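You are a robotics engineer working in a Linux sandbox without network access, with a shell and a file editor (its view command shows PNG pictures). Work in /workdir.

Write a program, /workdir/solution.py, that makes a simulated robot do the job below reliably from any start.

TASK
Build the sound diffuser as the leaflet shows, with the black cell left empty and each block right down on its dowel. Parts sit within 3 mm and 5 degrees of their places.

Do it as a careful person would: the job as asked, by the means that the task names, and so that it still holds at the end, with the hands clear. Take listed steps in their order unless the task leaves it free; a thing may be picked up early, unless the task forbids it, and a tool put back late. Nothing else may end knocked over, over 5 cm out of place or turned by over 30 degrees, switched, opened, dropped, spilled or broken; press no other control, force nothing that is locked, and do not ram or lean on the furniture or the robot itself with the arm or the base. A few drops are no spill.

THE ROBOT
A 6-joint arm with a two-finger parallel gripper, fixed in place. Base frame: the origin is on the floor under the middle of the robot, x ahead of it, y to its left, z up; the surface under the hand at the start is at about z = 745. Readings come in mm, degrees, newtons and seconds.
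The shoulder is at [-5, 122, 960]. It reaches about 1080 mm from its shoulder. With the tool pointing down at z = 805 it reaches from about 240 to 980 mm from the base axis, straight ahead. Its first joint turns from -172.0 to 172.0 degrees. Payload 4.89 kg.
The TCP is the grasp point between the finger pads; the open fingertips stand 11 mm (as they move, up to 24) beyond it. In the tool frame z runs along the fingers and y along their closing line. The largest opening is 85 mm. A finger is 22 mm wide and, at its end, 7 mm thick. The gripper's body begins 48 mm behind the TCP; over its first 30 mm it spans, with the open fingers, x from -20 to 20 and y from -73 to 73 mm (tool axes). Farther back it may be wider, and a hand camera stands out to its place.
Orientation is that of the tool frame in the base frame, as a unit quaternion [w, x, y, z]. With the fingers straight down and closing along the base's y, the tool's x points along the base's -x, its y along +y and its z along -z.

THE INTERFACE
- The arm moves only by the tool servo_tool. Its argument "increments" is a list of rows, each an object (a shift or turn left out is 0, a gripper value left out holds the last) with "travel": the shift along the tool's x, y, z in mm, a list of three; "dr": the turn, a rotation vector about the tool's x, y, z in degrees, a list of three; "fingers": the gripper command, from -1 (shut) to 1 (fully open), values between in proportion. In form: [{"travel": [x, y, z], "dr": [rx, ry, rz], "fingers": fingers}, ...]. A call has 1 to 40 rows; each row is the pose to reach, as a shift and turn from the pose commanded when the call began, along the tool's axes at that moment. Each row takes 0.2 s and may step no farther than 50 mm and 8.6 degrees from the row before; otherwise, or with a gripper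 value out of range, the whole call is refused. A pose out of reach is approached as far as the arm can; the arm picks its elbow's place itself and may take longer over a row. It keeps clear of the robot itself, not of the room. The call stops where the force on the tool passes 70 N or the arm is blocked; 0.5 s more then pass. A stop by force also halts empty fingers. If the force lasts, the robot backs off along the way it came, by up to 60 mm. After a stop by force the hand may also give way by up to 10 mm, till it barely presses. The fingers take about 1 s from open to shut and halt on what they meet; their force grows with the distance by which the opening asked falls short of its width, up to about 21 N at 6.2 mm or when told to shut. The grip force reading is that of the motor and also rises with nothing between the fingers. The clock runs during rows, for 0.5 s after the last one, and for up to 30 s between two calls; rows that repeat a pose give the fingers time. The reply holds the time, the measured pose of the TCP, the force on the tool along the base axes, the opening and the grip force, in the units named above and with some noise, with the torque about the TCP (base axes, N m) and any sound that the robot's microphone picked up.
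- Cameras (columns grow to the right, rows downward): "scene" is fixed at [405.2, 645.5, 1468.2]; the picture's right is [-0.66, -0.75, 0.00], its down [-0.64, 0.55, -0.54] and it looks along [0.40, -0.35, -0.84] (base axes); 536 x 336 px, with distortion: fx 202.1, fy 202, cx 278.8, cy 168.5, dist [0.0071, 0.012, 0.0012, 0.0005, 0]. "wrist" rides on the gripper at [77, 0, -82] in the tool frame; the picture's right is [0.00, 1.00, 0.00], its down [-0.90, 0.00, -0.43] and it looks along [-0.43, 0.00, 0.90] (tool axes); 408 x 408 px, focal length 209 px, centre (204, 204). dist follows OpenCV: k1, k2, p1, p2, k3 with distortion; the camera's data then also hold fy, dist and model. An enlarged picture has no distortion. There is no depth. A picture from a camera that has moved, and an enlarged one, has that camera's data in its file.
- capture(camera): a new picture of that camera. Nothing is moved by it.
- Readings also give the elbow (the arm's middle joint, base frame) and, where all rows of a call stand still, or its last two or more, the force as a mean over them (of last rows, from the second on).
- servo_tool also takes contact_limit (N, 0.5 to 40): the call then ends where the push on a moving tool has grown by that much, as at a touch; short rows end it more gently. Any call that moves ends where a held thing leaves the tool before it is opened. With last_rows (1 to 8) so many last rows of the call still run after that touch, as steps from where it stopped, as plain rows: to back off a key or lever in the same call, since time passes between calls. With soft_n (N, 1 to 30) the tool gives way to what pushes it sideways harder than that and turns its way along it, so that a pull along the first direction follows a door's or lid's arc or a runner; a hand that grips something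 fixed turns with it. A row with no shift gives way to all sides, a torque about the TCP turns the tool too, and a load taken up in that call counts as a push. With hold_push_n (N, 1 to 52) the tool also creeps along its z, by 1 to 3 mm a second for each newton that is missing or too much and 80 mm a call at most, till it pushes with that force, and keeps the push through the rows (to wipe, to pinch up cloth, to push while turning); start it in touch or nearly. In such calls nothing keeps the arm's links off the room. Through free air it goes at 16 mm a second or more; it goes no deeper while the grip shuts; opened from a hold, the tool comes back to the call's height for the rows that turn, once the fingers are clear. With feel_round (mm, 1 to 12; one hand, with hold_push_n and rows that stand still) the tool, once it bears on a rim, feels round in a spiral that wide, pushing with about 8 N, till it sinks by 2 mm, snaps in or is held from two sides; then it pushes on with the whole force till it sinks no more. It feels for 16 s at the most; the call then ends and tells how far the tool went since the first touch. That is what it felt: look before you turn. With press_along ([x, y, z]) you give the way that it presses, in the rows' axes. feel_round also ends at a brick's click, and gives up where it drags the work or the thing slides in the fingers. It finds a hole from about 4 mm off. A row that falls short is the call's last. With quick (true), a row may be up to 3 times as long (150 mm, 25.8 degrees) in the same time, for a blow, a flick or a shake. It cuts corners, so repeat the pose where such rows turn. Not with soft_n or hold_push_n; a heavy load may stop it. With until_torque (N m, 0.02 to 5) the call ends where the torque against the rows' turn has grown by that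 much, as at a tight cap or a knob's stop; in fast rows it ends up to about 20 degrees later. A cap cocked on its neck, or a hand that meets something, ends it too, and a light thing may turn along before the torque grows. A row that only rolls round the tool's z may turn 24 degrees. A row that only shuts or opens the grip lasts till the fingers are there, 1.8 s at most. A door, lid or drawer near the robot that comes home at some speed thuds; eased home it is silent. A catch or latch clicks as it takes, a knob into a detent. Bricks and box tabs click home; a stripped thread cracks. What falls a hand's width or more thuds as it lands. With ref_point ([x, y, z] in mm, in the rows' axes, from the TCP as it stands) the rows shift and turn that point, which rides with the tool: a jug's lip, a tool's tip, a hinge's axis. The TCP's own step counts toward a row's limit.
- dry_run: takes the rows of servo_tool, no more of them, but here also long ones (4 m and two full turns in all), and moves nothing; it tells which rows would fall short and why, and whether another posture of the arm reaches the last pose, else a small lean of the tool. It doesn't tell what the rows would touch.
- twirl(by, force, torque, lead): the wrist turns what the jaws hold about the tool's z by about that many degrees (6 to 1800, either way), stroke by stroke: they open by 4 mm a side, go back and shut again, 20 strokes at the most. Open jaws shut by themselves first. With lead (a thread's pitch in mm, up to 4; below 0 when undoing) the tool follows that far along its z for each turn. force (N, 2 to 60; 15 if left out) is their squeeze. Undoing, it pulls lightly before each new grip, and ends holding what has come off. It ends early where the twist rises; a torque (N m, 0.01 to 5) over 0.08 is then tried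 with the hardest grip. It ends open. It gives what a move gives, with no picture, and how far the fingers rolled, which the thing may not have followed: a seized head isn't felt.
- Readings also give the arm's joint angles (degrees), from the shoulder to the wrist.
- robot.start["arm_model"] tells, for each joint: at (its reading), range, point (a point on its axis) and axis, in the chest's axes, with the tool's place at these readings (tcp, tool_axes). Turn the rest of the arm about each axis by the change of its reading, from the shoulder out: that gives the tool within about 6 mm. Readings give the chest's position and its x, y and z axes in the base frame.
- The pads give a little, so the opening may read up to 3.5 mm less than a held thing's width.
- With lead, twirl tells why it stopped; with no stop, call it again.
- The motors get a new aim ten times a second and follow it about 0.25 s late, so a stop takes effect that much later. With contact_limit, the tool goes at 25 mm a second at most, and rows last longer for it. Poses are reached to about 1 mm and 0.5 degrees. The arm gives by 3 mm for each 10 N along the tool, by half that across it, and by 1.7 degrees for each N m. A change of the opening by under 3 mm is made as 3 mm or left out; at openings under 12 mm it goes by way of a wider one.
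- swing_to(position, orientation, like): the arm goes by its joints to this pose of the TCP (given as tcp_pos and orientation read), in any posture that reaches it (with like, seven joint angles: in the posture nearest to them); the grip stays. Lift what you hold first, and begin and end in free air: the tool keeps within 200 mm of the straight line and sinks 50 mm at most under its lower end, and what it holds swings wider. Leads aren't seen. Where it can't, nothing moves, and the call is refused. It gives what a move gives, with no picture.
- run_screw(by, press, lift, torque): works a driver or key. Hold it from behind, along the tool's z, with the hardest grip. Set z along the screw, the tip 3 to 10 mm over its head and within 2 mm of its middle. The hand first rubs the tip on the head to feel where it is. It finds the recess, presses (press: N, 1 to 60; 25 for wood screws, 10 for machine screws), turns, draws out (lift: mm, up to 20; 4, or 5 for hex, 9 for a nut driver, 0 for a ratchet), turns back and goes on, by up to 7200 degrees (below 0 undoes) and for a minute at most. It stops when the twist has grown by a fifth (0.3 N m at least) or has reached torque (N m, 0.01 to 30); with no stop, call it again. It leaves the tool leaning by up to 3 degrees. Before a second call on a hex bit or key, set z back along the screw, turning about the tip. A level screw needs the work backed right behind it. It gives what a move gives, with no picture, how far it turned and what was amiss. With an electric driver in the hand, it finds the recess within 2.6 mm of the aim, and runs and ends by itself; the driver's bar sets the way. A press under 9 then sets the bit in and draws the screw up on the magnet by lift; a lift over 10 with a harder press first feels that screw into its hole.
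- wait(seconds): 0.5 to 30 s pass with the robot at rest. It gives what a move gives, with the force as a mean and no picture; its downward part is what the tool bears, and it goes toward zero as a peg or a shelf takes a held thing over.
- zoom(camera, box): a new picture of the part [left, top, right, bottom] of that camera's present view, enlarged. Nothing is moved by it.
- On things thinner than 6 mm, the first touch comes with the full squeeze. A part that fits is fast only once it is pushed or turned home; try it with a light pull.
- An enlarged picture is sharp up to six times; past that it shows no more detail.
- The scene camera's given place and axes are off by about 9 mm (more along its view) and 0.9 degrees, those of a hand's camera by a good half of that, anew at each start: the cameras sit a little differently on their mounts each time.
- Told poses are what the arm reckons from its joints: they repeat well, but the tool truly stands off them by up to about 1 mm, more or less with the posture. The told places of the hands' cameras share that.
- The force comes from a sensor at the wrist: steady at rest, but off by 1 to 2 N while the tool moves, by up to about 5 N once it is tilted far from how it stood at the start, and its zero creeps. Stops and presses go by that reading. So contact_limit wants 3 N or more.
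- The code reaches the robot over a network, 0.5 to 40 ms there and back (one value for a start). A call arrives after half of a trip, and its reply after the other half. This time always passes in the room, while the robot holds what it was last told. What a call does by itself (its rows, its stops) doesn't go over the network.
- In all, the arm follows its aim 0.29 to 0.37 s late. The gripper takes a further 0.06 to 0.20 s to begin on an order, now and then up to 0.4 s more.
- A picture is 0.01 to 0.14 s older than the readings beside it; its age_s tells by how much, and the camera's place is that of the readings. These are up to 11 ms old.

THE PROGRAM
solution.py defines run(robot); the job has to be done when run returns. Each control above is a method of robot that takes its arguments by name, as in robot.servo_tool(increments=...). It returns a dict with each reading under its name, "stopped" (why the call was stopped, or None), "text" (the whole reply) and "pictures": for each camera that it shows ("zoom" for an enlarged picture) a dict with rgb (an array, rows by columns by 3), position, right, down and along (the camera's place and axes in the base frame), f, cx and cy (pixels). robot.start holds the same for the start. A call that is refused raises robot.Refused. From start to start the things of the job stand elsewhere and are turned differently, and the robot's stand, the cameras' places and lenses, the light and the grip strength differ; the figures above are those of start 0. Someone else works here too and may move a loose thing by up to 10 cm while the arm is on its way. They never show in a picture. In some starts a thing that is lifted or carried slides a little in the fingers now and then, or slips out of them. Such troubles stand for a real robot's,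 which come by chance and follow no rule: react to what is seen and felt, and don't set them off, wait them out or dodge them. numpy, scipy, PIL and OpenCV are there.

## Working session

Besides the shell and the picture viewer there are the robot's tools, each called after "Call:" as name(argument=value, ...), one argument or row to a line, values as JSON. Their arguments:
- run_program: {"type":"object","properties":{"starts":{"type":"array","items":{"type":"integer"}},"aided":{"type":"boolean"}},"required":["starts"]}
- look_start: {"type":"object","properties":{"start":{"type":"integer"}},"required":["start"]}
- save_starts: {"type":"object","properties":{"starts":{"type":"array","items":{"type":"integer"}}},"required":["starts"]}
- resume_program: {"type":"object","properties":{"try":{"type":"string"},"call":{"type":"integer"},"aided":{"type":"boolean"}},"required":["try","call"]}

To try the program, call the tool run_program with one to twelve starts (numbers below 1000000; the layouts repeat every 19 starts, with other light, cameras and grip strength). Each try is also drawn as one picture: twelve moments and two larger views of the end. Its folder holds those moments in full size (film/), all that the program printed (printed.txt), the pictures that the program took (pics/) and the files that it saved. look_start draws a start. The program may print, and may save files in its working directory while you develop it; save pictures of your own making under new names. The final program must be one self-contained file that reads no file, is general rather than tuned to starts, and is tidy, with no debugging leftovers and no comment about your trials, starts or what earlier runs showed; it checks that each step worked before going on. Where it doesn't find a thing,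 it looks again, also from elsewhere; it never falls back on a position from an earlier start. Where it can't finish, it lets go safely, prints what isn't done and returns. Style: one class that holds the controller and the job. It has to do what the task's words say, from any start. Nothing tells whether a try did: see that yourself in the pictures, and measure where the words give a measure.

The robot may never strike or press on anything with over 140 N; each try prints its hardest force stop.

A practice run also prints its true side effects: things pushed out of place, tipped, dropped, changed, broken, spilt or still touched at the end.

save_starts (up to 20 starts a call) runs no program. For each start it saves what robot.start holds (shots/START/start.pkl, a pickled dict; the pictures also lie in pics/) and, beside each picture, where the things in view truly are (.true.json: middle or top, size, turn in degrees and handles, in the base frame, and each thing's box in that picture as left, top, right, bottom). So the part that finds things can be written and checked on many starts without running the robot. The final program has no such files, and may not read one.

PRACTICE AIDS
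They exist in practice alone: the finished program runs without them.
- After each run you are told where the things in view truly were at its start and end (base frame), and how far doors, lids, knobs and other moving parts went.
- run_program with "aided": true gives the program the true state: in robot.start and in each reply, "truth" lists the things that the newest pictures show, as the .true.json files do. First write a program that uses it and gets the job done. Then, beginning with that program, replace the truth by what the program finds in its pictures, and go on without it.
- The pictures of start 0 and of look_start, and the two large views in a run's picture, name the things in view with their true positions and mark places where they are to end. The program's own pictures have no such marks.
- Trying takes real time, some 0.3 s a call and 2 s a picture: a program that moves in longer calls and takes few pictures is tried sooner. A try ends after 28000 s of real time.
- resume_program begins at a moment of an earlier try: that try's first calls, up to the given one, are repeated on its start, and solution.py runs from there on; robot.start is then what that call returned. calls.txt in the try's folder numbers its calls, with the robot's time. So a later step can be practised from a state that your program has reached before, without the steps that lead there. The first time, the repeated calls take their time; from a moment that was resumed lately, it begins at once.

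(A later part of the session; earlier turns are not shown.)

```bash
cd /workdir && sed -n 900,1400p main.py
```

```text
            across = np.array([along[1], -along[0]])
            near = (abs((contour - (start + end) / 2) @ along) < 0.4 * length) & (
                abs((contour - start) @ across) < 2 + 0.06 * length)
            if near.sum() < 4:
                return None
            dx, dy, x, y = cv2.fitLine(contour[near], cv2.DIST_HUBER, 0, 0.01, 0.01).ravel()
            x, y = np.array([x, y]) + 0.5 * across
            lines.append((dy, -dx, dx * y - dy * x))
        crossings = np.cross(np.roll(lines, 1, 0), lines)
        return crossings[:, :2] / crossings[:, 2:] if abs(crossings[:, 2]).min() > 0.1 else None

    def read_map(self, view, corners):
        rim = 4 * RIM_OUTER / (2 * PITCH) / 2
        square = np.float32([(-rim, -rim), (rim, -rim), (rim, rim), (-rim, rim)])
        mapping = cv2.getPerspectiveTransform(square, np.float32(corners))
        patch = np.array(list(itertools.product((-0.2, 0, 0.2), repeat=2)))
        spots = np.array([patch + (column - 1.5, row - 1.5) for row, column in CELLS])
        pixels = cv2.perspectiveTransform(spots, mapping)
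        shades = np.stack([sample(image, pixels) for image in (view.red, view.yellow, view.light)], 2)
        red, yellow, light = np.median(shades, axis=1).T
        kinds = np.where(yellow > 0.42, 3, 2)
        kinds[red < 0.13 + 0.45 * yellow] = 0
        kinds[red < -0.15] = 1
        black = (np.hypot(red, yellow) < 0.16) & (light < np.median(light) - 0.2)
        kinds[black] = BLACK
        doubt = float(shades.std(1).mean())
        if black.sum() != 1 or len(set(kinds)) < 4 or doubt > 0.04:
            return None
        reading = SimpleNamespace(view=view, corners=corners, kinds=kinds.reshape(4, 4))
        miss = self.leaflet_pose(reading)[1]
        reading.doubt = doubt + miss / 200
        return reading if miss < 6 else None

    def leaflet_pose(self, reading):
        """Where the leaflet stands, from its map's corners, and by how much they miss their places."""
        camera = self.camera(reading.view)
        rays = np.c_[reading.corners, np.ones(4)] @ np.linalg.inv(reading.view.lens).T @ camera[:3, :3].T
        square = np.array([(-1, 1), (1, 1), (1, -1), (-1, -1)]) * MAP_SIZE / 2 + (0, MAP_HEIGHT)
        model = transform(pose(turn=(90 - CARD_LEAN, 0, 0)), np.c_[square, np.zeros(4)])
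        options = []
        for first in range(4):
            turned = np.roll(rays, first, 0)
            ends = camera[:3, 3] + turned * ((self.table + model[:, 2] - camera[2, 3]) / turned[:, 2])[:, None]
            seen, known = ((points - points.mean(0)) @ (1, 1j, 0) for points in (ends, model))
            frame = pose(turn=(0, 0, np.angle((seen * known.conj()).sum(), deg=True)))
            frame[:3, 3] = ends.mean(0) - transform(frame, model.mean(0))
            options.append((frame, float(np.linalg.norm(transform(frame, model) - ends, axis=1).mean())))
        return min(options, key=lambda option: option[1])

    def pattern_of(self, reading):
        """The map's cells, turned so that its black cell is the board's."""
        for quarter in range(4):
            kinds = np.rot90(reading.kinds, quarter)
            if kinds[self.black_cell] == BLACK:
                return {cell: int(kinds[cell]) for cell in CELLS if cell != self.black_cell}
        return None

    def find_leaflet(self):
        """Looks round from above the board until two pictures give the same map. Returns the later."""
        patterns = []
        for height, lean, ahead in ((370, 12, 110), (400, 0, 150), (360, 25, 220)):
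            for turn in (0, 60, 130, -60, -130):
                way = transform(pose(turn=(0, 0, bearing(self.board[:3, 3] - self.arm.base) + turn)),
                                (ahead, 0, 0))
                target = self.board[:3, 3] + way
                turn += bearing(self.board[:3, 3] - self.arm.base) - bearing(target - self.arm.base)
                if not self.visit(target, height, turn, lean):
                    continue
                reading = self.spot_map(self.look())
                if reading is None:
                    continue
                patterns.append(self.pattern_of(reading))
                card = self.leaflet_pose(reading)[0] @ pose(turn=(90 - CARD_LEAN, 0, 0))
                reading = self.spot_map(self.look(transform(card, (0, MAP_HEIGHT, 0)), 130))
                if reading is None:
                    continue
                pattern = self.pattern_of(reading)
                if pattern is not None and pattern in patterns:
                    self.pattern, self.leaflet = pattern, self.leaflet_pose(reading)[0]
                    return reading
                patterns.append(pattern)
        return None

    def measure_card(self, views):
        """Finds the card's left edge, where its white ends, best in views that don't show its rear leg."""
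        across = np.arange(CARD_LEFT - 20, CARD_LEFT + 60)
        points = transform(self.card(), [[(x, y, 0) for x in across] for y in range(20, 131, 10)])
        edges = []
        for view in views:
            seen = self.visible(view, points.reshape(-1, 3), self.loose_boxes()).reshape(points.shape[:2])
            rightward, _, facing = unit(self.camera(view)[:3, 3] - points[0, 40]) @ self.card()[:3, :3]
            if seen.all(1).sum() >= 4 and facing > 0.3:
                profile = np.median(sample(view.light, self.project(view, points[seen.all(1)])[0]), axis=0)
                rise = np.convolve(profile, np.repeat((0.2, -0.2), 5), 'valid')
                if rise.max() > 0.15:
                    edges.append((rightward < 0, across[rise.argmax()] + 4.5))
        if edges:
            self.card_left = min(edges)[1] - 1

    # ---------------------------------------------------------------- seeing blocks

    def cover(self, view, but=(), but_cell=None):
        """For every second pixel, the depth of the nearest known thing and the colours it may have."""
        size = np.array(view.light.shape) // 2
        cover = SimpleNamespace(view=view, depth=np.full(size, np.inf), colours=np.zeros((*size, 4), bool))
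        self.paint(cover, joined([view.fingers, self.leaflet_boxes(2.0)]), range(4))
        self.paint(cover, self.board_boxes(), [0])
        for cell, kind in self.placed.items():
            if cell != but_cell:
                self.paint(cover, block_box(kind, self.seat(cell, kind)), [kind])
        for block in self.loose:
            if not any(block is other for other in but):
                self.paint(cover, block_box(block.kind, block.pose), [block.kind])
        return cover

    def paint(self, cover, solid, kinds):
        view = cover.view
        camera = self.camera(view)
        to_way = np.linalg.inv(view.lens).T @ camera[:3, :3].T
        signs = np.array(list(itertools.product((-1, 1), repeat=3)))
        for frame, size in zip(*solid):
            pixels = self.project(view, transform(frame, signs * (size[:3] + 1.5)))[0]
            low, high = np.clip([pixels.min(0) / 2, pixels.max(0) / 2 + 2], 0, cover.depth.shape[::-1]).astype(int)
            part = np.s_[low[1]:high[1], low[0]:high[0]]
            rows, columns = 2 * np.mgrid[part] + 0.5
            ways = np.stack([columns, rows, np.ones_like(rows)], 2).reshape(-1, 3) @ to_way
            depth = hits(camera[:3, 3], ways, (frame[None], size[None]), 1.5).reshape(rows.shape)
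            cover.colours[part][depth < cover.depth[part] - 5] = False
            cover.colours[part][np.isfinite(depth) & (depth < cover.depth[part] + 5)] |= np.isin(range(4), kinds)
            cover.depth[part] = np.minimum(cover.depth[part], depth)

    @staticmethod
    def lines(view, blur):
        """For each of eight directions, how near each pixel is to an edge that runs that way, up to 255."""
        if not view.lines:
            image, steps, peaks = np.sqrt(view.rgb + 10), [], []
            x, y = np.meshgrid(*[np.arange(-8, 9)] * 2)
            for angle in np.arange(8) * np.pi / 8:
                along, across = x * np.cos(angle) + y * np.sin(angle), y * np.cos(angle) - x * np.sin(angle)
                kernel = across * np.exp(-along ** 2 / 18 - across ** 2 / 1.6)
                step = np.linalg.norm(cv2.filter2D(image, -1, kernel / kernel[kernel > 0].sum()), axis=2)
                short, long = (np.uint8((abs(along) < 0.6) & (abs(across) < reach)) for reach in (1.5, 4.6))
                peaks.append(step >= cv2.dilate(step, short))
                steps.append(cv2.morphologyEx(step, cv2.MORPH_TOPHAT, long))
            strongest = np.max(steps, axis=0) + 1e-6
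            grain = np.median(strongest)
            view.lines[0] = [np.uint8(255 * peak * ramp(step, 1.6 * grain + 0.03, 3.2 * grain + 0.08)
                                      * ramp(step / strongest, 0.55, 0.8)) for peak, step in zip(peaks, steps)]
        if blur not in view.lines:
            view.lines[blur] = np.array([
                cv2.convertScaleAbs(cv2.GaussianBlur(np.float32(image), (0, 0), blur), alpha=2.9 * blur)
                for image in view.lines[0]])
        return view.lines[blur]

    def rate(self, cover, frames, kind, slack):
        """How well a view bears out a block at each of the poses, give or take the slack.

        seen is the share of the block in sight. Of that, colour is the share that has the block's
        colour and edges the share of its edges that show; spill is where the colour runs on outside.
        """
        view, half = cover.view, half_size(kind)
        camera = self.camera(view)
        axes = camera[:3, :3].T @ frames[:, :3, :3]
        middle = (frames[:, :3, 3] - camera[:3, 3]) @ camera[:3, :3]
        eye = -(middle[:, None] @ axes)[:, 0]
        facing = np.maximum(abs(eye) - half, 0) / np.linalg.norm(eye, axis=1, keepdims=True)
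        corner = (axes * (np.sign(eye) * half)[:, None]).transpose(0, 2, 1)
        scale = view.lens[0, 0] / max(40.0, np.median(middle[:, 2]))
        limit = np.array(view.light.shape[::-1]) - 2

        def project(probes):
            points = (middle[:, None] + probes.reshape(-1, 3) @ corner) @ view.lens.T
            depth = np.maximum(points[..., 2], 1)
            return points[..., :2] / depth[..., None], depth

        def probe(pixels, depth):
            held = np.clip(pixels, 1, limit)
            u, v = np.rint(held[..., 0]).astype(int), np.rint(held[..., 1]).astype(int)
            shown = (held[..., 0] == pixels[..., 0]) & (held[..., 1] == pixels[..., 1])
            shown &= depth < cover.depth[v // 2, u // 2] + 6
            colour = view.colours[kind][v, u]
            fresh = colour * ~cover.colours[v // 2, u // 2, kind]
            return u, v, shown, np.maximum(colour, 0.55 * view.akin[kind][v, u]), fresh

        def shares(weights, shown, *values):
            weights = weights / (weights.sum(1, keepdims=True) + 1e-9) * shown
            seen = weights.sum(1)
            return [seen] + [(weights * value).sum(1) / (seen + 1e-9) for value in values]

        _, _, shown, colour, fresh = probe(*project(FACE_PROBES))
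        seen, colour, fresh = shares(np.repeat(facing / half, 9, axis=1), shown, colour, fresh)
        pixels, depth = project(EDGE_PROBES)
        along = np.repeat(pixels[:, 3::4] - pixels[:, ::4], 4, axis=1)
        length = np.hypot(along[..., 0], along[..., 1]) + 1e-9
        faces = np.repeat((facing > 0) @ (EDGE_PROBES[:, 0].T == 1).astype(int), 4, axis=1)
        u, v, shown, _, _ = probe(pixels, depth)
        way = np.rint(np.arctan2(along[..., 1], along[..., 0]) * 8 / np.pi).astype(int) % 8
        lines = self.lines(view, 1.5 ** round(np.log(max(1.0, slack * scale)) / np.log(1.5)))
        traced, edges = shares(length * np.array([0, 1, 0.5])[faces], shown, lines[way, v, u] / 255)
        normal = along[..., ::-1] * (1, -1) / length[..., None]
        outward = np.sign(np.einsum('npi,npi->np', normal, pixels - pixels.mean(1, keepdims=True)))
        _, _, shown, _, beyond = probe(pixels + normal * outward[..., None] * (3 + (1 + slack) * scale), depth)
        rounded, spill = shares(length * (faces == 1), shown, beyond)
        score = seen * (fresh - 2 * (1 - colour)) - rounded * spill + 2 * traced * (edges - 0.3)
        return SimpleNamespace(score=score, seen=seen, colour=colour, edges=edges, spill=spill)

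    def climb(self, covers, frames, kind, spread, keep=1):
        """The best pose near any of the given ones, by ever smaller changes of about the spread."""
        reach, shrink = max(spread[:3]), 1.0
        while True:
            slack = max(0.7, 0.6 * reach * shrink)
            batches = np.array_split(frames.reshape(-1, 4, 4), 1 + frames.size // (16 * 1500))
            scores = np.concatenate([sum(self.rate(cover, batch, kind, slack).score for cover in covers)
                                     for batch in batches])
            if frames.ndim == 4:
                scores = scores.reshape(frames.shape[:2])
                frames, scores = frames[np.arange(len(frames)), scores.argmax(1)], scores.max(1)
            frames = frames[np.argsort(-scores)[:keep]]
            if reach * shrink < 0.5:
                return frames[0]
            steps = self.dice.normal(size=(len(frames), 12 * np.count_nonzero(spread), 6)) * spread * shrink
            steps[:, 0] = 0
            changes = poses(*np.hsplit(steps.reshape(-1, 6), 2)).reshape(*steps.shape[:2], 4, 4)
            frames, keep, shrink = frames[:, None] @ changes, (keep + 1) // 2, 0.7 * shrink

    def block_outline(self, view, frame, kind, screens):
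        """A block's edges in sight: its silhouette and those between two faces."""
        half = half_size(kind) - 0.15
        eye = transform(np.linalg.inv(frame), self.camera(view)[:3, 3])
        axes, edges = np.eye(3), []
        for i, j, k in ((0, 1, 2), (1, 2, 0), (2, 0, 1)):
            for a, b in itertools.product((-1, 1), repeat=2):
                middle = a * half[i] * axes[i] + b * half[j] * axes[j]
                sight = unit(eye - middle)
                facing = (a * sight[i], b * sight[j])
                if facing[0] * facing[1] < 0 or min(facing) > 0.2:
                    edges.append(self.edge(middle, axes[k], a * axes[i] + b * axes[j],
                                           2 * half[k] - 8, int(half[k] / 2)))
        return self.in_sight(view, frame, edges, screens)

    def locate(self, covers, frames, kind, spread, screens, keep=1):
        """The block that best explains the views, starting from the poses, and how well it does."""
        frame = self.climb(covers, frames, kind, np.where(np.array(spread) > 0.5, spread, 0.0), keep)
        frame, _ = self.fit([cover.view for cover in covers], frame,
                            lambda view, at: self.block_outline(view, at, kind, screens),
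                            np.maximum(spread, 1e-3), [(reach, lambda view: view.rgb) for reach in (1.5, 1)])
        ratings = [vars(self.rate(cover, frame[None], kind, 1.0)) for cover in covers]
        seen = np.array([rating['seen'][0] for rating in ratings]) + 1e-9
< truncated 48 characters >een @ [rating[name][0] for rating in ratings] / seen.sum())
                                   for name in ratings[0]})
        match.pose = frame
        match.good = match.colour > 0.8 and match.edges - match.spill / 2 > 0.6 and match.spill < 0.33
        return match

    def spot_standing(self, view, kind):
        """Places on the table where both the foot and the top of a block show its colour."""
        step, count = 3.0, 400
        corner = self.board[:2, 3] - step * count / 2
        radius = np.hypot(*np.meshgrid(*[np.arange(-12, 13) * step] * 2))
        disc, ring = (np.float32(mask / mask.sum()) for mask in (radius < 20, (radius > 28) & (radius < 36)))
        flats = [self.flatten(view, view.colours[kind], self.table + height, corner, step, count)
                 .astype(np.float32) for height in (0, LENGTHS[kind])]
        filled = np.minimum(*(cv2.filter2D(flat, -1, disc) for flat in flats))
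        score = filled - 0.6 * cv2.filter2D(np.minimum(*flats), -1, ring)
        rows, columns = np.nonzero((score >= cv2.dilate(score, np.ones((9, 9)))) & (score > 0.45))
        order = np.argsort(-score[rows, columns])[:20]
        points = np.c_[corner + step * np.c_[columns, rows][order],
                       np.full(len(order), self.table + LENGTHS[kind] / 2)]
        return points[abs(transform(np.linalg.inv(self.board), points)[:, :2]).max(1, initial=0) > RIM_OUTER + 12]

    def blur_of(self, view, frame):
        """The length on the table that a pixel spans at a pose."""
        way = self.camera(view)[:3, 3] - frame[:3, 3]
        return way @ way / max(way[2], 1.0) / view.lens[0, 0]

    def laid_flat(self, kind, frame):
        """The pose with a face right on the table, if it is nearly so, and which of its axes is upright."""
        upright = abs(frame[2, :3]) > np.cos(np.radians(3))
        if upright.any():
            drop = self.table + half_size(kind) @ upright - frame[2, 3]
            tilt = np.cross(frame[:3, :3] @ (upright * frame[2, :3]), UP)
            if abs(drop) < 2.5:
                return nudged(frame, np.r_[UP * drop, np.degrees(tilt)]), upright
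        return frame, None

    def seems_lying(self, cover, kind, match, screens):
        """Whether a block on its side explains the view better than the match, which has it standing."""
        if abs(match.pose[2, 2]) < 0.99 or lowest(block_box(kind, match.pose)) > self.table + 3:
            return False
        middle = pose(np.r_[match.pose[:2, 3], self.table + WIDTH / 2])
        frames = middle @ np.concatenate([YAWS, QUARTERS[1] @ YAWS]) @ pose(turn=(0, 90, 0))
        return self.locate([cover], frames, kind, (0, 4, 4, 7, 0, 0), screens, 4).score > match.score + 0.15

    def forget(self, block):
        self.loose = [other for other in self.loose if other is not block]

    def see_blocks(self, view):
        """Brings the list of loose blocks up to date with what the view shows."""
        eye = self.camera(view)[:2, 3]
        for block in sorted(self.loose, key=lambda block: np.linalg.norm(block.pose[:2, 3] - eye)):
            self.review(view, block)
        cover = self.cover(view)
        guesses = [(point, kind) for kind in range(len(LENGTHS)) for point in self.spot_standing(view, kind)]
        for point, kind in sorted(guesses, key=lambda guess: np.linalg.norm(guess[0][:2] - eye)):
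            frames, known = pose(point) @ YAWS, self.obstacles()
            first = self.rate(cover, frames, kind, 3.0)
            if self.blur_of(view, frames[0]) > MOST_BLUR or first.seen.max() < 0.5 or first.score.max() < 0.1:
                continue
            match = self.locate([cover], frames, kind, (4, 4, 0, 0, 0, 7), known, 4)
            box = block_box(kind, match.pose)
            if (match.good and match.seen > 0.6 and gap(box, known) > -7
                    and not self.seems_lying(cover, kind, match, known)):
                doubt = self.blur_of(view, match.pose) / match.seen ** 2 / match.edges ** 4
                self.loose.append(loose_block(kind, match.pose, doubt, view.told))
                self.find_hole([view], self.loose[-1])
                self.paint(cover, box, [kind])
        view.lines.clear()

    def review(self, view, block):
        """Measures a known block anew, or forgets it if the view shows that it isn't there."""
        cover = self.cover(view, [block])
        blur = self.blur_of(view, block.pose)
        if blur > MOST_BLUR or self.rate(cover, block.pose[None], block.kind, 2.0).seen[0] < 0.45:
            return
        frame, upright = self.laid_flat(block.kind, block.pose)
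        frames, spread, screens = frame[None], (0.5, 0.5, 0.5, 1, 1, 1), self.obstacles([block])
        if upright is not None:
            frames = frame @ poses(np.zeros((9, 3)), np.arange(-40, 41, 10)[:, None] * upright)
            spread = np.r_[4 * ~upright, 7 * upright]
        match = self.locate([cover], frames, block.kind, spread, screens, 4)
        if match.seen > 0.6 and blur < 2.5 and self.seems_lying(cover, block.kind, match, screens):
            self.forget(block)
        elif match.colour * match.edges > 0.45 and match.spill < 0.4 and match.seen > 0.3:
            doubt = blur / match.seen ** 2 / match.edges ** 4
            if doubt < 1.3 * block.doubt or np.linalg.norm((match.pose - block.pose)[:3, 3]) > 3 + doubt:
                block.pose, block.doubt, block.seen_from = match.pose, doubt, view.told
                self.find_hole([view], block)
        elif match.seen > 0.6 and (match.colour < 0.5 or blur / match.seen ** 4 < block.doubt):
            self.forget(block)

    def find_hole(self, views, block):
        """Turns a block's pose end for end if its hole is at the other end. Tells whether the views tell."""
        x, y = np.meshgrid(*[np.arange(-16.0, 17)] * 2)
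        radius = np.hypot(x, y)
        screens, votes = self.obstacles([block]), 0.0
        for view, end in itertools.product(views, (-1, 1)):
            face = transform(block.pose, np.stack([x, y, np.full_like(x, end * LENGTHS[block.kind] / 2)], 2))
            way = self.camera(view)[:3, 3] - face[16, 16]
            sharpness = end * way @ block.pose[:3, 2] * view.lens[0, 0] / (way @ way)
            if sharpness < 0.3 or not self.visible(view, face[6::10, 6::10].reshape(-1, 3), screens).all():
                continue
            light = sample(view.light, self.project(view, face)[0])
            spots = (cv2.GaussianBlur(light, (0, 0), 1.2) - cv2.GaussianBlur(light, (0, 0), 3.0)) ** 2
            middle, ring = np.sqrt([spots[radius < 5.5].mean(), spots[abs(radius - 10.5) < 1.5].mean()])
            if middle > 0.02 + 1.8 * ring:
                votes += 2 * end * sharpness
            elif sharpness > 0.6 and middle < 0.04:
                votes -= end * sharpness
        if votes > 0:
            block.pose = block.pose @ pose(turn=(180, 0, 0))
        return votes != 0

    def inspect_end(self, block):
        """Looks as squarely as it can at an end of a fallen block, to tell which end has the hole."""
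        screens, options = self.obstacles([block]), []
        for end, aside, lean, height in itertools.product((-1, 1), (0, -40, 40), (35, 18, 0), (140, 200)):
            normal = end * block.pose[:3, 2]
            face = block.pose[:3, 3] + normal * LENGTHS[block.kind] / 2
            goal = self.vantage(face, height, bearing(-normal) + aside - bearing(face - self.arm.base), lean)
            if goal is None:
                continue
            eye = (goal @ self.mount)[:3, 3]
            facing, afar = unit(eye - face) @ normal, np.linalg.norm((eye - self.board[:3, 3])[:2])
            if facing > 0.3 and afar < 480 and hits(eye, (face - eye)[None], screens, 10.0)[0] > 1:
                options.append((facing - afar / 1500, face, goal))
        for _, face, goal in sorted(options, key=lambda option: -option[0])[:12]:
            if self.travel(goal, WIDE) and self.find_hole([self.look(face, 80)], block):
                return

    def likely_places(self, covers, kind, around):
        """Points in the air where every view shows a kind's colour, and how likely a block is at each."""
        level = np.arange(-240, 241, 8.0)
        points = np.stack(np.meshgrid(around[0] + level, around[1] + level,
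                                      self.table + np.arange(18, 135, 9.0)), 3).reshape(-1, 3)
        least, lump, count = np.ones(len(points)), np.zeros(len(points)), np.zeros(len(points))
        for cover in covers:
            view = cover.view
            pixels, depth = self.project(view, points)
            colour = cv2.resize(np.float32(view.colours[kind]), cover.depth.shape[::-1], interpolation=cv2.INTER_AREA)
            fresh = colour * ~cover.colours[..., kind]
            scale = view.lens[0, 0] / np.median(depth) / 2
            inner, outer = ((int(size * scale) | 1,) * 2 for size in (16, 130))
            held = np.clip(pixels // 2, 0, np.array(colour.shape[::-1]) - 1)
            u, v = held.astype(int).T
            shown = (held == pixels // 2).all(1) & (depth < cover.depth[v, u] + 15)
            least = np.where(shown, np.minimum(least, cv2.blur(colour, inner)[v, u]), least)
            lump += shown * (cv2.blur(fresh, inner) - 1.5 * cv2.blur(fresh, outer))[v, u]
            count += shown
        keep = (count >= 2) & (least > 0.6)
        points, weights = points[keep], np.maximum(lump / len(covers), 0)[keep] ** 3
        weights += 0.01 * (abs(transform(np.linalg.inv(self.board), points)[:, :2]).max(1, initial=0) < RIM_OUTER)
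        for frame, size in zip(*joined([self.solid_boxes(), self.loose_boxes()])):
            weights[(abs(transform(np.linalg.inv(frame), points)) < size[:3] + 11).all(1)] = 0
        return points, weights

    def find_fallen(self, views, kind, around):
        """Looks in the views for an unknown block of a kind, however it lies. Returns its pose, or None."""
        covers = [self.cover(view) for view in views]
        points, weights = self.likely_places(covers, kind, around)
        known, solid = self.obstacles(), joined([self.solid_boxes(), self.loose_boxes()])
        level = poses(np.zeros((3, 3)), 90 * np.eye(3))
        count, best = 4000, None
        for attempt in range(9 if weights.sum() > 0.05 else 0):
            frames = poses(np.zeros((3 * count, 3)), self.dice.uniform(0, 180, (3 * count, 1)) * UP)
            frames[:count] = frames[:count] @ level[self.dice.integers(3, size=count)]
            frames[count:, :3, :3] = Rotation.from_quat(self.dice.normal(size=(2 * count, 4))).as_matrix()
            frames[:, :3, 3] = (self.dice.choice(points, len(frames), p=weights / weights.sum())
                                + self.dice.uniform(-4, 4, (len(frames), 3)))
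            if best is not None:
                frames[:3] = best.pose @ level
            match = self.locate(covers, frames, kind, (5, 5, 5, 10, 10, 10), known, 64)
            box = block_box(kind, match.pose)
            support = min(gap(box, solid), lowest(box) - self.table)
            if match.good and match.seen > 0.3 and match.edges > 0.68 and -5 < support < 19:
                best = match if best is None or match.score > best.score else best
            else:
                weights[np.linalg.norm(points - match.pose[:3, 3], axis=1) < 25] *= 0.4
            if best is not None and attempt >= 2:
                return best.pose
        return None

    def missing(self):
        """The kinds of the blocks that the map calls for and that are neither set nor known."""
        wanted = Counter(self.pattern.values()) - Counter(self.placed.values())
        return sorted((wanted - Counter(block.kind for block in self.loose)).elements())

    def beside_board(self, x, y):
        """A point on the table, so far to the board's right and toward the leaflet."""
        return self.board[:3, 3] + self.leaflet[:3, :3] @ (x, y, 0)

    def survey(self):
        """Looks over the table round the board until no block is missing."""
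        places = [(-230, 0, 340, 0), (0, -120, 340, 0), (230, 0, 340, 0), (330, -170, 330, 0),
                  (-330, -170, 330, 0), (-200, 100, 350, 50), (200, 100, 350, -50), (0, -260, 330, 0),
                  (-450, 30, 370, 0), (450, 30, 370, 0), (0, 60, 300, 90)]
        views = []
        for x, y, height, turn in places:
            if (len(views) < 3 or self.missing()) and self.visit(self.beside_board(x, y), height, turn):
                views.append(self.look())
                self.see_blocks(views[-1])
                self.note_spots(views[-1])
        self.measure_card(views)
        for view in views:
            if self.missing():
                self.see_blocks(view)

    def note_spots(self, view):
        """Notes places near the board where the view shows bare table."""
        patch = np.array([(x, y, 0) for x in range(-45, 46, 15) for y in range(-45, 46, 15)])
        screens = self.obstacles()
        for x, y in itertools.product(range(-360, 361, 40), repeat=2):
            spot = transform(self.board, (x, y, 0))
            if any(np.linalg.norm(spot - known) < 20 for known in self.spots):
                continue
            pixels = self.project(view, spot + patch)[0]
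            if (sample(view.neutral, pixels).min() > 0.5 and np.ptp(sample(view.light, pixels)) < 0.45
                    and self.visible(view, spot + patch, screens).all()):
                self.spots.append(spot)

    # ---------------------------------------------------------------- when something has changed

    def look_round(self, point, height):
        """Looks at a place from several sides and takes note of all that is there."""
        point = np.r_[point[:2], self.table + 20]
        views = self.views_of(point, 240, [(-110, -15, height), (-20, 25, height - 30),
                                           (20, -10, height), (110, -15, height)])
        near_board = np.linalg.norm(point - self.board[:3, 3]) < 260
        if len(views) < 2 or (near_board and not self.check_board(views, 3.0) and not self.regain_board()):
            return
        for view in views:
            self.see_blocks(view)
        self.find_missing(views, point)
        if near_board and not self.missing():
            for cell in list(self.placed):
                self.check_set(views, cell)
        for view in views:
            self.note_spots(view)

    def find_missing(self, views, point):
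        """Finds what it can of the missing blocks. One that is right down in an open cell counts as set."""
        for kind in self.missing():
            frame = self.find_fallen(views, kind, point)
            if frame is None:
                continue
            block = loose_block(kind, frame, 0.5)
            self.loose.append(block)
            if not self.find_hole(views, block):
                self.inspect_end(block)
            for cell in self.open_cells(kind):
                if is_at(block.pose, self.seat(cell, kind)):
                    self.forget(block)
```

```bash
cd /workdir && sed -n 1400,1908p main.py
```

```text
                    self.forget(block)
                    self.placed[cell] = kind

    def check_set(self, views, cell):
        """No longer counts a block as set if it has spun on its dowel or is gone."""
        kind = self.placed[cell]
        seat = self.seat(cell, kind)
        spun = block_box(kind, seat @ pose(turn=(0, 0, 12)))
        free = gap(spun, joined([self.placed_boxes(cell), self.rim_boxes()])) >= 0
        frames, spin = (seat @ YAWS, 7) if free else (seat[None], 0.5)
        match = self.locate([self.cover(view, but_cell=cell) for view in views], frames, kind,
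                            (1, 1, 0.5, 0, 0, spin), self.solid_boxes(cell), 4)
        if free and match.good and not is_at(match.pose, seat):
            del self.placed[cell]
            self.loose.append(loose_block(kind, match.pose, 0.5))
        elif match.seen > 0.35 and match.colour * match.edges < 0.35:
            del self.placed[cell]
            self.amiss = seat[:3, 3]

    def search(self):
        """Looks where something went amiss, and farther afield while a block is missing."""
        near, self.amiss = self.amiss, None
        self.back_off()
        self.look_round(near, 240)
        places = [self.beside_board(x, y) for x in (-380, -190, 0, 190, 380) for y in (-210, 0)]
        for place in [near] + sorted(places, key=lambda place: np.linalg.norm(place - near)):
            if self.missing():
                self.look_round(place, 320)

    # ---------------------------------------------------------------- planning grips

    def room_beside(self, cell, kind, placed):
        """How deep the fingers can reach beside a block in the cell, for each of the two closing lines."""
        depths = []
        for way in ((1, 0), (0, 1)):
            tops = []
            for side in (-1, 1):
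                other = (cell[0] + side * way[0], cell[1] + side * way[1])
                tops.append(PLATE_TOP + LENGTHS[placed[other]] if other in placed else RIM_TOP)
            depths.append(PLATE_TOP + LENGTHS[kind] - max(tops))
        return depths

    def open_cells(self, kind):
        return [cell for cell, wanted in self.pattern.items() if wanted == kind and cell not in self.placed]

    def next_cell(self):
        """An open cell of the earliest step, chosen so that the step's other cells keep room for the fingers."""
        def merit(order):
            placed, best, free = dict(self.placed), [], 0
            for cell in order:
                depths = self.room_beside(cell, kind, placed)
                best.append(min(max(depths), 35))
                free += min(depths) > 10
                placed[cell] = kind
            return min(best), sum(best), free

        for kind in range(len(LENGTHS)):
            if self.open_cells(kind):
                return max(itertools.islice(itertools.permutations(self.open_cells(kind)), 5040), key=merit)[0]
        return None

    def entry_height(self, cell):
        """How far above its seat a block clears the dowel and the blocks round the cell."""
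        near = [LENGTHS[kind] for other, kind in self.placed.items()
                if abs(np.subtract(other, cell)).max() <= 1]
        return max(near + [DOWEL_TOP - PLATE_TOP])

    def set_downs(self, load, target, above, least_room):
        """The target in those of its quarter turns in which the hand can set the load there, the best first."""
        obstacles, options = self.obstacles(), []
        now = self.posture(self.aim, 0)
        for frame in target @ QUARTERS:
            tool = frame @ np.linalg.inv(load.grip)
            path = [shifted(tool, UP * rise) for rise in (0, above / 2, above)]
            room = min(self.clearance(path, load.width + RELEASE, obstacles),
                       self.clearance(path[:1], load.width, obstacles))
            if room >= least_room:
                spin = abs(self.posture(tool).heading - now.heading) if now else 0
                options.append((spin - 40 * min(room, 6), frame))
        return [frame for _, frame in sorted(options, key=lambda option: option[0])]

    def seatings(self, load, cell, least_room=1.8):
        return self.set_downs(load, self.seat(cell, load.kind), self.entry_height(cell) + HOVER, least_room)

    def parkings(self, load, lying, most_spots=None):
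        """Poses on free spots of the table in which the load can be left, standing or lying."""
        scored = []
        for spot in self.spots:
            apart = np.array([np.linalg.norm(spot[:2] - block.pose[:2, 3]) for block in self.loose])
            near = apart.min(initial=125)
            edge = abs(transform(np.linalg.inv(self.board), spot)[:2]).max() - RIM_OUTER
            card = transform(np.linalg.inv(self.leaflet), spot)[1]
            reach = np.linalg.norm((spot - self.arm.base)[:2])
            if near > 80 and edge > 55 and card < -90 and 420 < reach < 900:
                afar = max(0, np.linalg.norm(spot - self.board[:3, 3]) - 280)
                way = np.linalg.norm((spot - self.tool[:3, 3])[:2])
                intrusion = np.max([block.berth for block in self.loose] - apart, initial=0)
                scored.append((way + 4 * afar + 6 * intrusion - 8 * near - 4 * min(edge, 110), spot))
        rest = pose(UP * WIDTH / 2, (0, -90, 0)) if lying else pose(UP * LENGTHS[load.kind] / 2)
        for _, spot in sorted(scored, key=lambda item: item[0])[:most_spots]:
            for turn in (0, 70, -70, 180) if lying else (0, 45):
                target = pose(spot, (0, 0, bearing(spot - self.arm.base) + turn)) @ rest
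                yield from self.set_downs(load, target, 70, 3.0)[:1]

    def suits(self, load, purpose):
        """Whether a grip will do for a purpose: a cell to fill, or to leave the block standing or lying."""
        if purpose in (STAND, LIE):
            return next(self.parkings(load, purpose == LIE, 16), None) is not None
        return bool(self.seatings(load, purpose))

    def has_failed(self, tool):
        return any(np.linalg.norm((tool - failed)[:3, 3]) < 15 and np.linalg.norm(difference(tool, failed)) < 15
                   for failed in self.failures)

    def plan_grasp(self, blocks, purpose, without=(), holds=grips):
        """The best way to take one of the blocks with one of the holds that suits the purpose."""
        now, options = self.posture(self.aim, 0), []
        most_lean = MOST_TILT if purpose in (STAND, LIE) else 30
        for block in blocks:
            obstacles = self.obstacles([block, *without])
            for load, frame in itertools.product(holds(block.kind), block.pose @ QUARTERS):
                tool = frame @ load.tool
                later = abs(abs(load.lean) - 90 * (purpose == LIE))
                joints = self.posture(tool) if later <= most_lean else None
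                if joints is None or self.has_failed(tool):
                    continue
                tilt = np.degrees(np.arccos(min(1.0, -tool[2, 2])))
                cost = 1.5 * np.hypot(tilt, later) - 0.6 * load.hold + 3.5 * max(0, 22 - load.hold)
                cost += 0.2 * np.linalg.norm((tool - frame)[:2, 3]) + max(0, abs(joints.roll) - 120) / 10
                cost += abs(joints.heading - now.heading) / 25 if now else 0
                options.append(SimpleNamespace(block=block, load=load, tool=tool, purpose=purpose,
                                               holds=holds, obstacles=obstacles, cost=cost))
        best, suited = None, {}
        for grasp in sorted(options, key=lambda option: option.cost):
            if best and best.cost <= grasp.cost:
                break
            if suited.get(id(grasp.load), True) and self.plan_approach(grasp):
                if id(grasp.load) not in suited:
                    suited[id(grasp.load)] = self.suits(grasp.load, purpose)
                if suited[id(grasp.load)] and (best is None or grasp.cost < best.cost):
                    best = grasp
        return best

    def plan_approach(self, grasp):
        """Adds the way in, the opening and the way up to a grasp. Tells whether there is room for them."""
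        tool, width, obstacles = grasp.tool, grasp.load.width, grasp.obstacles
        if self.clearance([tool], width, obstacles) < 1.5:
            return False
        box = block_box(grasp.block.kind, grasp.block.pose)
        back = next(by for by in range(40, 200, 5)
                    if gap(finger_boxes(tool @ pose((0, 0, -by)), 0), box, 30) > 24)
        path = [tool @ pose((0, 0, -back * share)) for share in np.linspace(0, 1, 5)]
        for play, wanted in ((20, 4), (13, 4), (7, 1.5)):
            opening = min(OPEN, width + play)
            room = self.clearance(path, opening, obstacles)
            if room >= wanted:
                grasp.opening, grasp.above, grasp.lift = opening, path[-1], self.plan_lift(grasp)
                grasp.cost += 0.6 * (20 - play) + 3 * max(0, 6 - room)
                return grasp.lift is not None
        return False

    def plan_lift(self, grasp):
        """Poses that take a gripped block up clear of the others, straight or toward the robot."""
        tool, load, obstacles = grasp.tool, grasp.load, grasp.obstacles
        rise = max(20, self.table + CEILING - lowest(block_box(load.kind, tool @ load.grip)))
        first = shifted(tool, UP * 8)
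        touching = min(1.0, self.clearance([tool], load.width, obstacles, load)) - 0.3
        for top in (self.within_reach(shifted(tool, UP * rise)), first @ pose((0, 0, -rise / max(0.5, -tool[2, 2])))):
            if top is not None:
                path = [first] + self.leg(first, top, 25, False)
                if (self.clearance(path, load.width, obstacles, None, 12.0) > 1.0
                        and self.clearance(path, load.width, obstacles, load, 12.0) > touching):
                    return first, top
        return None

    def plan_parking(self, blocks, without=(), holds=grips):
        return self.plan_grasp(blocks, STAND, without, holds) or self.plan_grasp(blocks, LIE, without, holds)

    def plan_clearing(self, block, plan):
        """A way to take away a neighbour that stands in the way of a plan for the block."""
        def distance(other):
            return np.linalg.norm((other.pose - block.pose)[:2, 3])

        near = sorted((other for other in self.loose if other is not block and distance(other) < BERTH), key=distance)
        if not near or not plan([block], near):
            return None
        for other in near[::-1]:
            fewer = [kept for kept in near if kept is not other]
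            if fewer and plan([block], fewer):
                near = fewer
        block.berth = BERTH + 30
        return first_of(self.plan_parking([other]) for other in near)

    def pinches(self, block, obstacles):
        """Tool poses, each with an opening, that get the fingers round a block or its near edge, the best first."""
        box, middle = block_box(block.kind, block.pose), block.pose[:3, 3]
        square = bearing(block.pose[:3, abs(block.pose[2, :3]).argmin()])
        ways = itertools.product(range(-40, 41, 10), (0, 8, 14, 20), (14, 7, 0), (0, 15, 30, 40, 50))
        ways = sorted(ways, key=lambda way: np.abs(way) @ (1, 1.5, -1, 0.3))
        for (askew, short, below, lean), quarter in itertools.product(ways, range(0, 360, 90)):
            pad = pose(np.r_[middle[:2], 2 * middle[2] - lowest(box) - below], (0, 0, square + quarter + askew))
            tool = pad @ tool_pose((-short, 0, 0), 0, lean) @ pose((0, 0, 10 - fingertip(WIDTH)))
            if (pad[:3, 0] @ unit(middle - self.arm.base) < -0.1 or self.has_failed(tool)
                    or hold_on(block.kind, np.linalg.inv(block.pose) @ tool) < 5
                    or self.clearance([tool], WIDTH, obstacles) < 1.5):
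                continue
            path = [tool @ pose((0, 0, -back)) for back in range(0, 61, 15)]
            for opening in (47.0, 53.0, WIDE, 72.0, OPEN):
                if gap(joined(finger_boxes(frame, opening) for frame in path), box) > 3:
                    if self.clearance(path, opening, obstacles) > 2:
                        yield SimpleNamespace(purpose=DRAG, block=block, tool=tool, above=path[-1], opening=opening)
                    break

    def drag_way(self, block, without):
        """A pinch, with the way along which it draws a block over the table to where it has a proper grip."""
        box, obstacles = block_box(block.kind, block.pose), self.obstacles([block, *without])
        pinches = list(itertools.islice(self.pinches(block, obstacles), 40))
        table = cv2.convexHull(np.float32([point[:2] for point in self.spots + [block.pose[:3, 3]]]))
        touching, shares = min(3.0, gap(box, obstacles)) - 0.5, np.linspace(0.1, 1, 7)
        inward = bearing(self.arm.base - block.pose[:3, 3])
        for length, turn in itertools.product((60, 110, 170), sorted(range(-180, 180, 15), key=abs)):
            way = transform(pose(turn=(0, 0, inward + turn)), (length, 0, 0))
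            moved = loose_block(block.kind, shifted(block.pose, way))
            swept = joined(block_box(block.kind, shifted(block.pose, way * share)) for share in shares)
            if cv2.pointPolygonTest(table, moved.pose[:2, 3].tolist(), False) < 0 or gap(swept, obstacles) < touching:
                continue
            drag = first_of(pinch for pinch in pinches if self.clearance(
                [shifted(pinch.tool, way * share) for share in shares], pinch.opening, obstacles) > 2)
            if drag and self.plan_parking([moved], [block, *without]):
                drag.way = way
                return drag
        return None

    def plan_drag(self, blocks, without=()):
        return first_of(self.drag_way(block, without) for block in blocks
                        if lowest(block_box(block.kind, block.pose)) < self.table + 10)

    def plan_move(self, blocks):
        """A way to lift, drag or else nip one of the blocks to a free spot, or to make room for that."""
        return first_of(plan(blocks) or first_of(self.plan_clearing(block, plan) for block in blocks)
                        for plan in (self.plan_parking, self.plan_drag,
                                     functools.partial(self.plan_parking, holds=nips)))

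    def plan_step(self, cell):
        """The next step toward filling the cell: first what lies on the board or too near, then its block."""
        kind = self.pattern[cell]
        over_board = boxes(self.board, (-RIM_INNER, RIM_INNER, -RIM_INNER, RIM_INNER, 0, 300))
        blocks = [block for block in self.loose if gap(block_box(block.kind, block.pose), over_board) < 3]
        if blocks:
            return self.plan_move(blocks)
        if not any(self.suits(load, cell) for load in grips(kind) if load.lean == 0):
            seat = self.seat(cell, kind)
            blocks = [block for block in self.loose if np.linalg.norm((block.pose - seat)[:2, 3]) < 120]
        wanted = [block for block in self.loose if block.kind == kind]
        return self.plan_grasp(wanted, cell) or self.plan_move(blocks or wanted)

    # ---------------------------------------------------------------- handling a block

    def approach(self, grasp):
        """Goes to the block, looking at it on the way and from close by. Returns the grasp as it is now."""
        block, close = grasp.block, None
        middle = block.pose[:3, 3]
        if self.visit(middle, 170, self.posture(grasp.tool).heading - bearing(middle - self.arm.base)):
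            view = self.look()
            self.see_blocks(view)
            self.note_spots(view)
        for _ in range(4):
            blocks = [other for other in self.loose if other is block]
            grasp = (self.plan_drag(blocks) if grasp.purpose == DRAG
                     else self.plan_grasp(blocks, grasp.purpose, holds=grasp.holds))
            if grasp is None:
                break
            if close and np.linalg.norm(difference(grasp.above, self.aim) * (1, 1, 0.3, 1, 1, 1)) < 12:
                return grasp
            if grasp.opening < self.opening - 3:
                self.set_fingers(grasp.opening)
            if self.travel(grasp.above):
                block.doubt, close = np.inf, self.look()
                self.see_blocks(close)
            if close is None or block.seen_from is not close.told:
                self.failures.append(grasp.tool)
                self.forget(block)
        if self.missing():
            self.amiss = middle
        return None

    def close_on(self, grasp):
        """Goes in to the block and shuts the fingers. Tells whether the way in was free."""
        if abs(self.opening - grasp.opening) > 3:
            self.set_fingers(grasp.opening)
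        path = self.leg(self.aim, grasp.above, 5, False) + self.leg(grasp.above, grasp.tool, 5, False)
        free = self.servo(path, touch=6.0)
        if free:
            self.set_fingers(0)
        return free

    def abandon(self, grasp):
        """Opens the fingers round a block that wasn't lifted; it has to be looked for anew."""
        self.set_fingers(grasp.opening)
        self.failures.append(grasp.tool)
        self.forget(grasp.block)
        self.amiss = self.tool[:3, 3]

    def pick(self, grasp):
        """Takes the block and lifts it. Tells whether it is held."""
        if not (self.close_on(grasp) and self.gripping(grasp.load)):
            self.abandon(grasp)
            self.line(grasp.above)
            return False
        self.forget(grasp.block)
        self.held = self.gripped(grasp)
        self.servo(self.leg(self.aim, grasp.lift[0], 5, False) + self.leg(*grasp.lift, 26))
        return self.still_held()

    def drag(self, pinch):
        """Pinches a block and draws it along the table, as far as it goes easily."""
        if self.close_on(pinch) and self.opening > 20:
            self.line(shifted(self.aim, pinch.way + 2 * UP), 5, touch=10.0)
        self.abandon(pinch)

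    def gripping(self, load):
        return abs(self.opening - load.width) < 4

    def gripped(self, grasp):
        """The load as it sits in the hand: the pads have squared it up and centred it."""
        expected = grasp.load.grip
        error = difference(np.linalg.inv(self.tool) @ grasp.tool @ expected, expected)
        grip = nudged(expected, error * (1, 0, 1, 0, 1, 0))
        return SimpleNamespace(kind=grasp.load.kind, width=grasp.load.width, origin=grasp.tool @ expected,
                               grip=grip, first_grip=grip)

    def still_held(self):
        if self.held and not self.gripping(self.held):
            self.held, self.amiss = None, self.tool[:3, 3]
        return self.held is not None

    def check_grip(self, least_change=0.0):
        """Looks at how the block sits in the fingers now. Tells whether that has changed."""
        load = self.held
        view = self.look((self.tool @ load.grip + self.tool)[:3, 3] / 2, 66)
        view.fingers = joined([])
        cover, taken = self.cover(view), view.tool @ load.first_grip
        guesses = ((load.grip[None], 0.7), (SLIDES @ load.first_grip, 0.7), (SWINGS @ load.first_grip, 1.5))
        matches = [self.locate([cover], view.tool @ frames, load.kind, (play, 0.7, play, 0.2, play, 0.2), joined([]), 8)
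                   for frames, play in guesses]
        match = max(matches, key=lambda match: match.score + match.edges
                    - 0.04 * np.linalg.norm(difference(match.pose, taken)[3:]))
        grip = np.linalg.inv(view.tool) @ match.pose
        changed = match.edges > 0.4 and np.linalg.norm(difference(grip, load.grip)) > least_change
        if changed:
            load.grip = grip
        return changed

    def hold_over(self, target, rise):
        """Carries the held block to a pose above the target. Tells whether it is there."""
        arrived = self.travel(shifted(target, UP * rise) @ np.linalg.inv(self.held.grip))
        if not (self.still_held() and arrived):
            return False
        self.check_grip()
        return True

    def lower(self, target, clear, asides):
        """Lowers the held block until it rests on the target, trying it a little aside where it catches."""
        load = self.held

        def height():
            return (self.tool @ load.grip - target)[2, 3]

        start = clear
        for _ in range(len(asides) + 2):
            top, bottom = (shifted(target, (*asides[0], rise)) @ np.linalg.inv(load.grip) for rise in (start, -4))
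            touched = not self.servo(self.leg(self.aim, top, 5, False)
                                     + self.leg(top, bottom, max(2.5, start / 28), False), touch=5.0)
            if not self.still_held():
                return False
            slid = not (touched and height() < 2) and self.check_grip(2.0)
            if touched and height() < 2:
                return True
            start, asides = (clear, asides) if slid else (height() + 3, asides[1:])
            if not len(asides):
                break
            self.line(shifted(self.aim, UP * (start - height())))
        self.line(shifted(self.aim, UP * max(10, clear + HOVER - height())))
        return False

    def let_go(self):
        width, self.held = self.held.width, None
        self.set_fingers(width + RELEASE)
        self.rise_by(70)

    def back_off(self):
        """Raises the hand above all blocks."""
        rise = self.table + CEILING + 10 - lowest(hand_boxes(self.aim, self.opening))
        if rise > 0:
            self.rise_by(rise)

    def insert(self, cell):
        """Sets the held block down on the cell's dowel, and checks that it sits there."""
        load, entry = self.held, self.entry_height(cell)
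        seatings = self.seatings(load, cell, 0.6)
        if not seatings or not self.hold_over(seatings[0], entry + HOVER):
            return
        on_board = np.linalg.inv(self.board) @ seatings[0]
        if not self.check_board([self.look()], 0.5):
            self.amiss = self.board[:3, 3]
            return
        seat = self.board @ on_board
        if self.clearance([seat @ np.linalg.inv(load.grip)], WIDTH, self.obstacles(), None, 10.0) < 0:
            return
        if self.lower(seat, entry + 6, 0.8 * np.array(ASIDES)):
            self.let_go()
            if self.is_seated(cell):
                self.placed[cell] = load.kind
                return
        self.amiss = seat[:3, 3]

    def is_seated(self, cell):
        kind = self.pattern[cell]
        seat = self.seat(cell, kind)
        match = self.locate([self.cover(self.look())], seat[None], kind, (1, 1, 1, 0, 0, 2), self.obstacles())
        return match.colour > 0.7 and match.edges > 0.4 and is_at(match.pose, seat)

    def park(self, purpose):
        """Leaves the held block on a free spot of the table, or failing that where it was taken."""
        load = self.held
        targets = [] if purpose == LIE else list(itertools.islice(self.parkings(load, False), 0, 6, 2))
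        if not targets:
            lying = list(itertools.islice(self.parkings(load, True), 16))
            handy = (target for target in lying if self.plan_grasp([loose_block(load.kind, target)], STAND))
            targets = list(itertools.islice(handy, 2)) + lying[:2]
        for target in targets + [load.origin]:
            if self.held and self.hold_over(target, HOVER + 5) and self.lower(target, 10, [(0, 0)]):
                self.loose.append(loose_block(load.kind, target))
                self.let_go()

    def move_block(self, grasp):
        """Takes a block to its cell, or to a free spot if that is the purpose or it doesn't go in."""
        grasp = self.approach(grasp)
        if grasp and grasp.purpose == DRAG:
            self.drag(grasp)
        elif grasp and self.pick(grasp):
            if grasp.purpose in CELLS:
                self.insert(grasp.purpose)
            if self.held:
                self.park(grasp.purpose)
            self.put_down()

    def put_down(self):
        """Lowers whatever is still in the hand until it rests, and lets go; it has to be looked for anew."""
        if self.still_held():
            self.line(shifted(self.aim, UP * (self.table - self.aim[2, 3])), 5, touch=5.0)
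            self.let_go()
            self.amiss = self.tool[:3, 3]

    # ---------------------------------------------------------------- the job

    def prepare(self):
        """Finds the board, the map and the blocks. Returns what went wrong, or None."""
        if not self.find_board():
            return 'the board was not found'
        reading = self.find_leaflet()
        if reading is None:
            return "the leaflet's map could not be read"
        if not self.calibrate():
            return 'the board could not be measured'
        self.leaflet, miss = self.leaflet_pose(reading)
        if miss > 5:
            return 'the leaflet could not be measured'
        self.survey()
        return None

    def build(self):
        """Does the job. Returns what isn't done, or None."""
        fault = self.prepare()
        if fault:
            return fault
        setbacks = most_placed = 0
        while setbacks < 12:
            if self.amiss is not None:
                self.search()
            cell = self.next_cell()
            if cell is None:
                self.look_round(self.board[:3, 3], 280)
                if self.next_cell() is None:
                    return None
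            elif (plan := self.plan_step(cell)) is None:
                self.amiss, self.failures = self.seat(cell, 0)[:3, 3], []
                setbacks += 3
            else:
                self.move_block(plan)
            setbacks = 0 if len(self.placed) > most_placed else setbacks + 1
            most_placed = max(most_placed, len(self.placed))
        unset = [f'{len(self.open_cells(kind))} {name}' for kind, name in enumerate(NAMES) if self.open_cells(kind)]
        return 'blocks still to be set: ' + ', '.join(unset)

    def work(self):
        """Builds the diffuser, or stops safely, and says which."""
        try:
            undone = self.build()
        except (self.robot.Refused, ValueError, cv2.error) as error:
            undone = f'stopped with {len(self.placed)} blocks set ({error})'
        print(f'Not done: {undone}.' if undone else 'The diffuser is built.')
        if undone:
            self.put_down()
            self.back_off()


def run(robot):
    DiffuserBuilder(robot).work()
```

```bash
cd /workdir && ls runs | tail -8; ls runs/038*/ | head -20; ls shots | head -30; cat shots/16/pics/000_scene.true.json 2>/dev/null | head -c 1500
```

```text
037_start611005
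037_start611009
038_start107
038_start111
038_start116
038_start118
038_start126
038_start5030
runs/038_start107/:
calls.txt
film
film.png
log.txt
pics
printed.txt
solution.py
st_000_find_board.pkl
st_002_find_board.pkl
st_004_find_leaflet.pkl
st_006_find_leaflet.pkl
st_007_find_leaflet.pkl
st_009_calibrate.pkl
st_011_calibrate.pkl
st_013_calibrate.pkl
st_015_calibrate.pkl
st_017_calibrate.pkl
st_019_calibrate.pkl
st_021_calibrate.pkl
0
1
10
11
12
13
14
15
16
17
18
2
3
4
5
5001
5002
5003
5004
5005
5006
5007
5008
5009
5010
5011
5012
5013
5014
5015
{"time_s": 0.0, "things": [{"name": "diffuser board", "centre": [603.0, 414.0, 759.0], "size": [189.0, 189.0, 29.0], "yaw": 134.0, "tilt": 0, "foot_top_z": [745.0, 774.0], "box": [204, 124, 253, 172]}, {"name": "short diffuser block", "centre": [722.0, 582.0, 760.0], "size": [40.0, 40.0, 30.0], "yaw": -85.0, "tilt": 0, "foot_top_z": [745.0, 775.0], "box": [176, 159, 192, 172]}, {"name": "short diffuser block", "centre": [650.0, 562.0, 760.0], "size": [40.0, 40.0, 30.0], "yaw": 139.0, "tilt": 0, "foot_top_z": [745.0, 775.0], "box": [193, 162, 207, 175]}, {"name": "medium diffuser block", "centre": [780.0, 359.0, 771.0], "size": [40.0, 40.0, 52.0], "yaw": 121.0, "tilt": 0, "foot_top_z": [745.0, 797.0], "box": [196, 114, 210, 128]}, {"name": "short diffuser block", "centre": [590.0, 601.0, 760.0], "size": [40.0, 40.0, 30.0], "yaw": 117.0, "tilt": 0, "foot_top_z": [745.0, 775.0], "box": [200, 177, 212, 188]}, {"name": "long diffuser block", "centre": [676.0, 271.0, 782.0], "size": [40.0, 40.0, 74.0], "yaw": 161.0, "tilt": 0, "foot_top_z": [745.0, 819.0], "box": [224, 105, 239, 124]}, {"name": "short diffuser block", "centre": [435.0, 450.0, 760.0], "size": [40.0, 40.0, 30.0], "yaw": 134.0, "tilt": 0, "foot_top_z": [745.0, 775.0], "box":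 [250, 163, 262, 176]}, {"name": "long diffuser block", "centre": [860.0, 345.0, 782.0], "size": [40.0, 40.0, 74.0], "yaw": 123.0, "tilt": 0, "foot_top_z": [745.0, 819.0], "box": [183, 102, 199, 119]}, {"name": "medium diffuser block", "centre": [6
```

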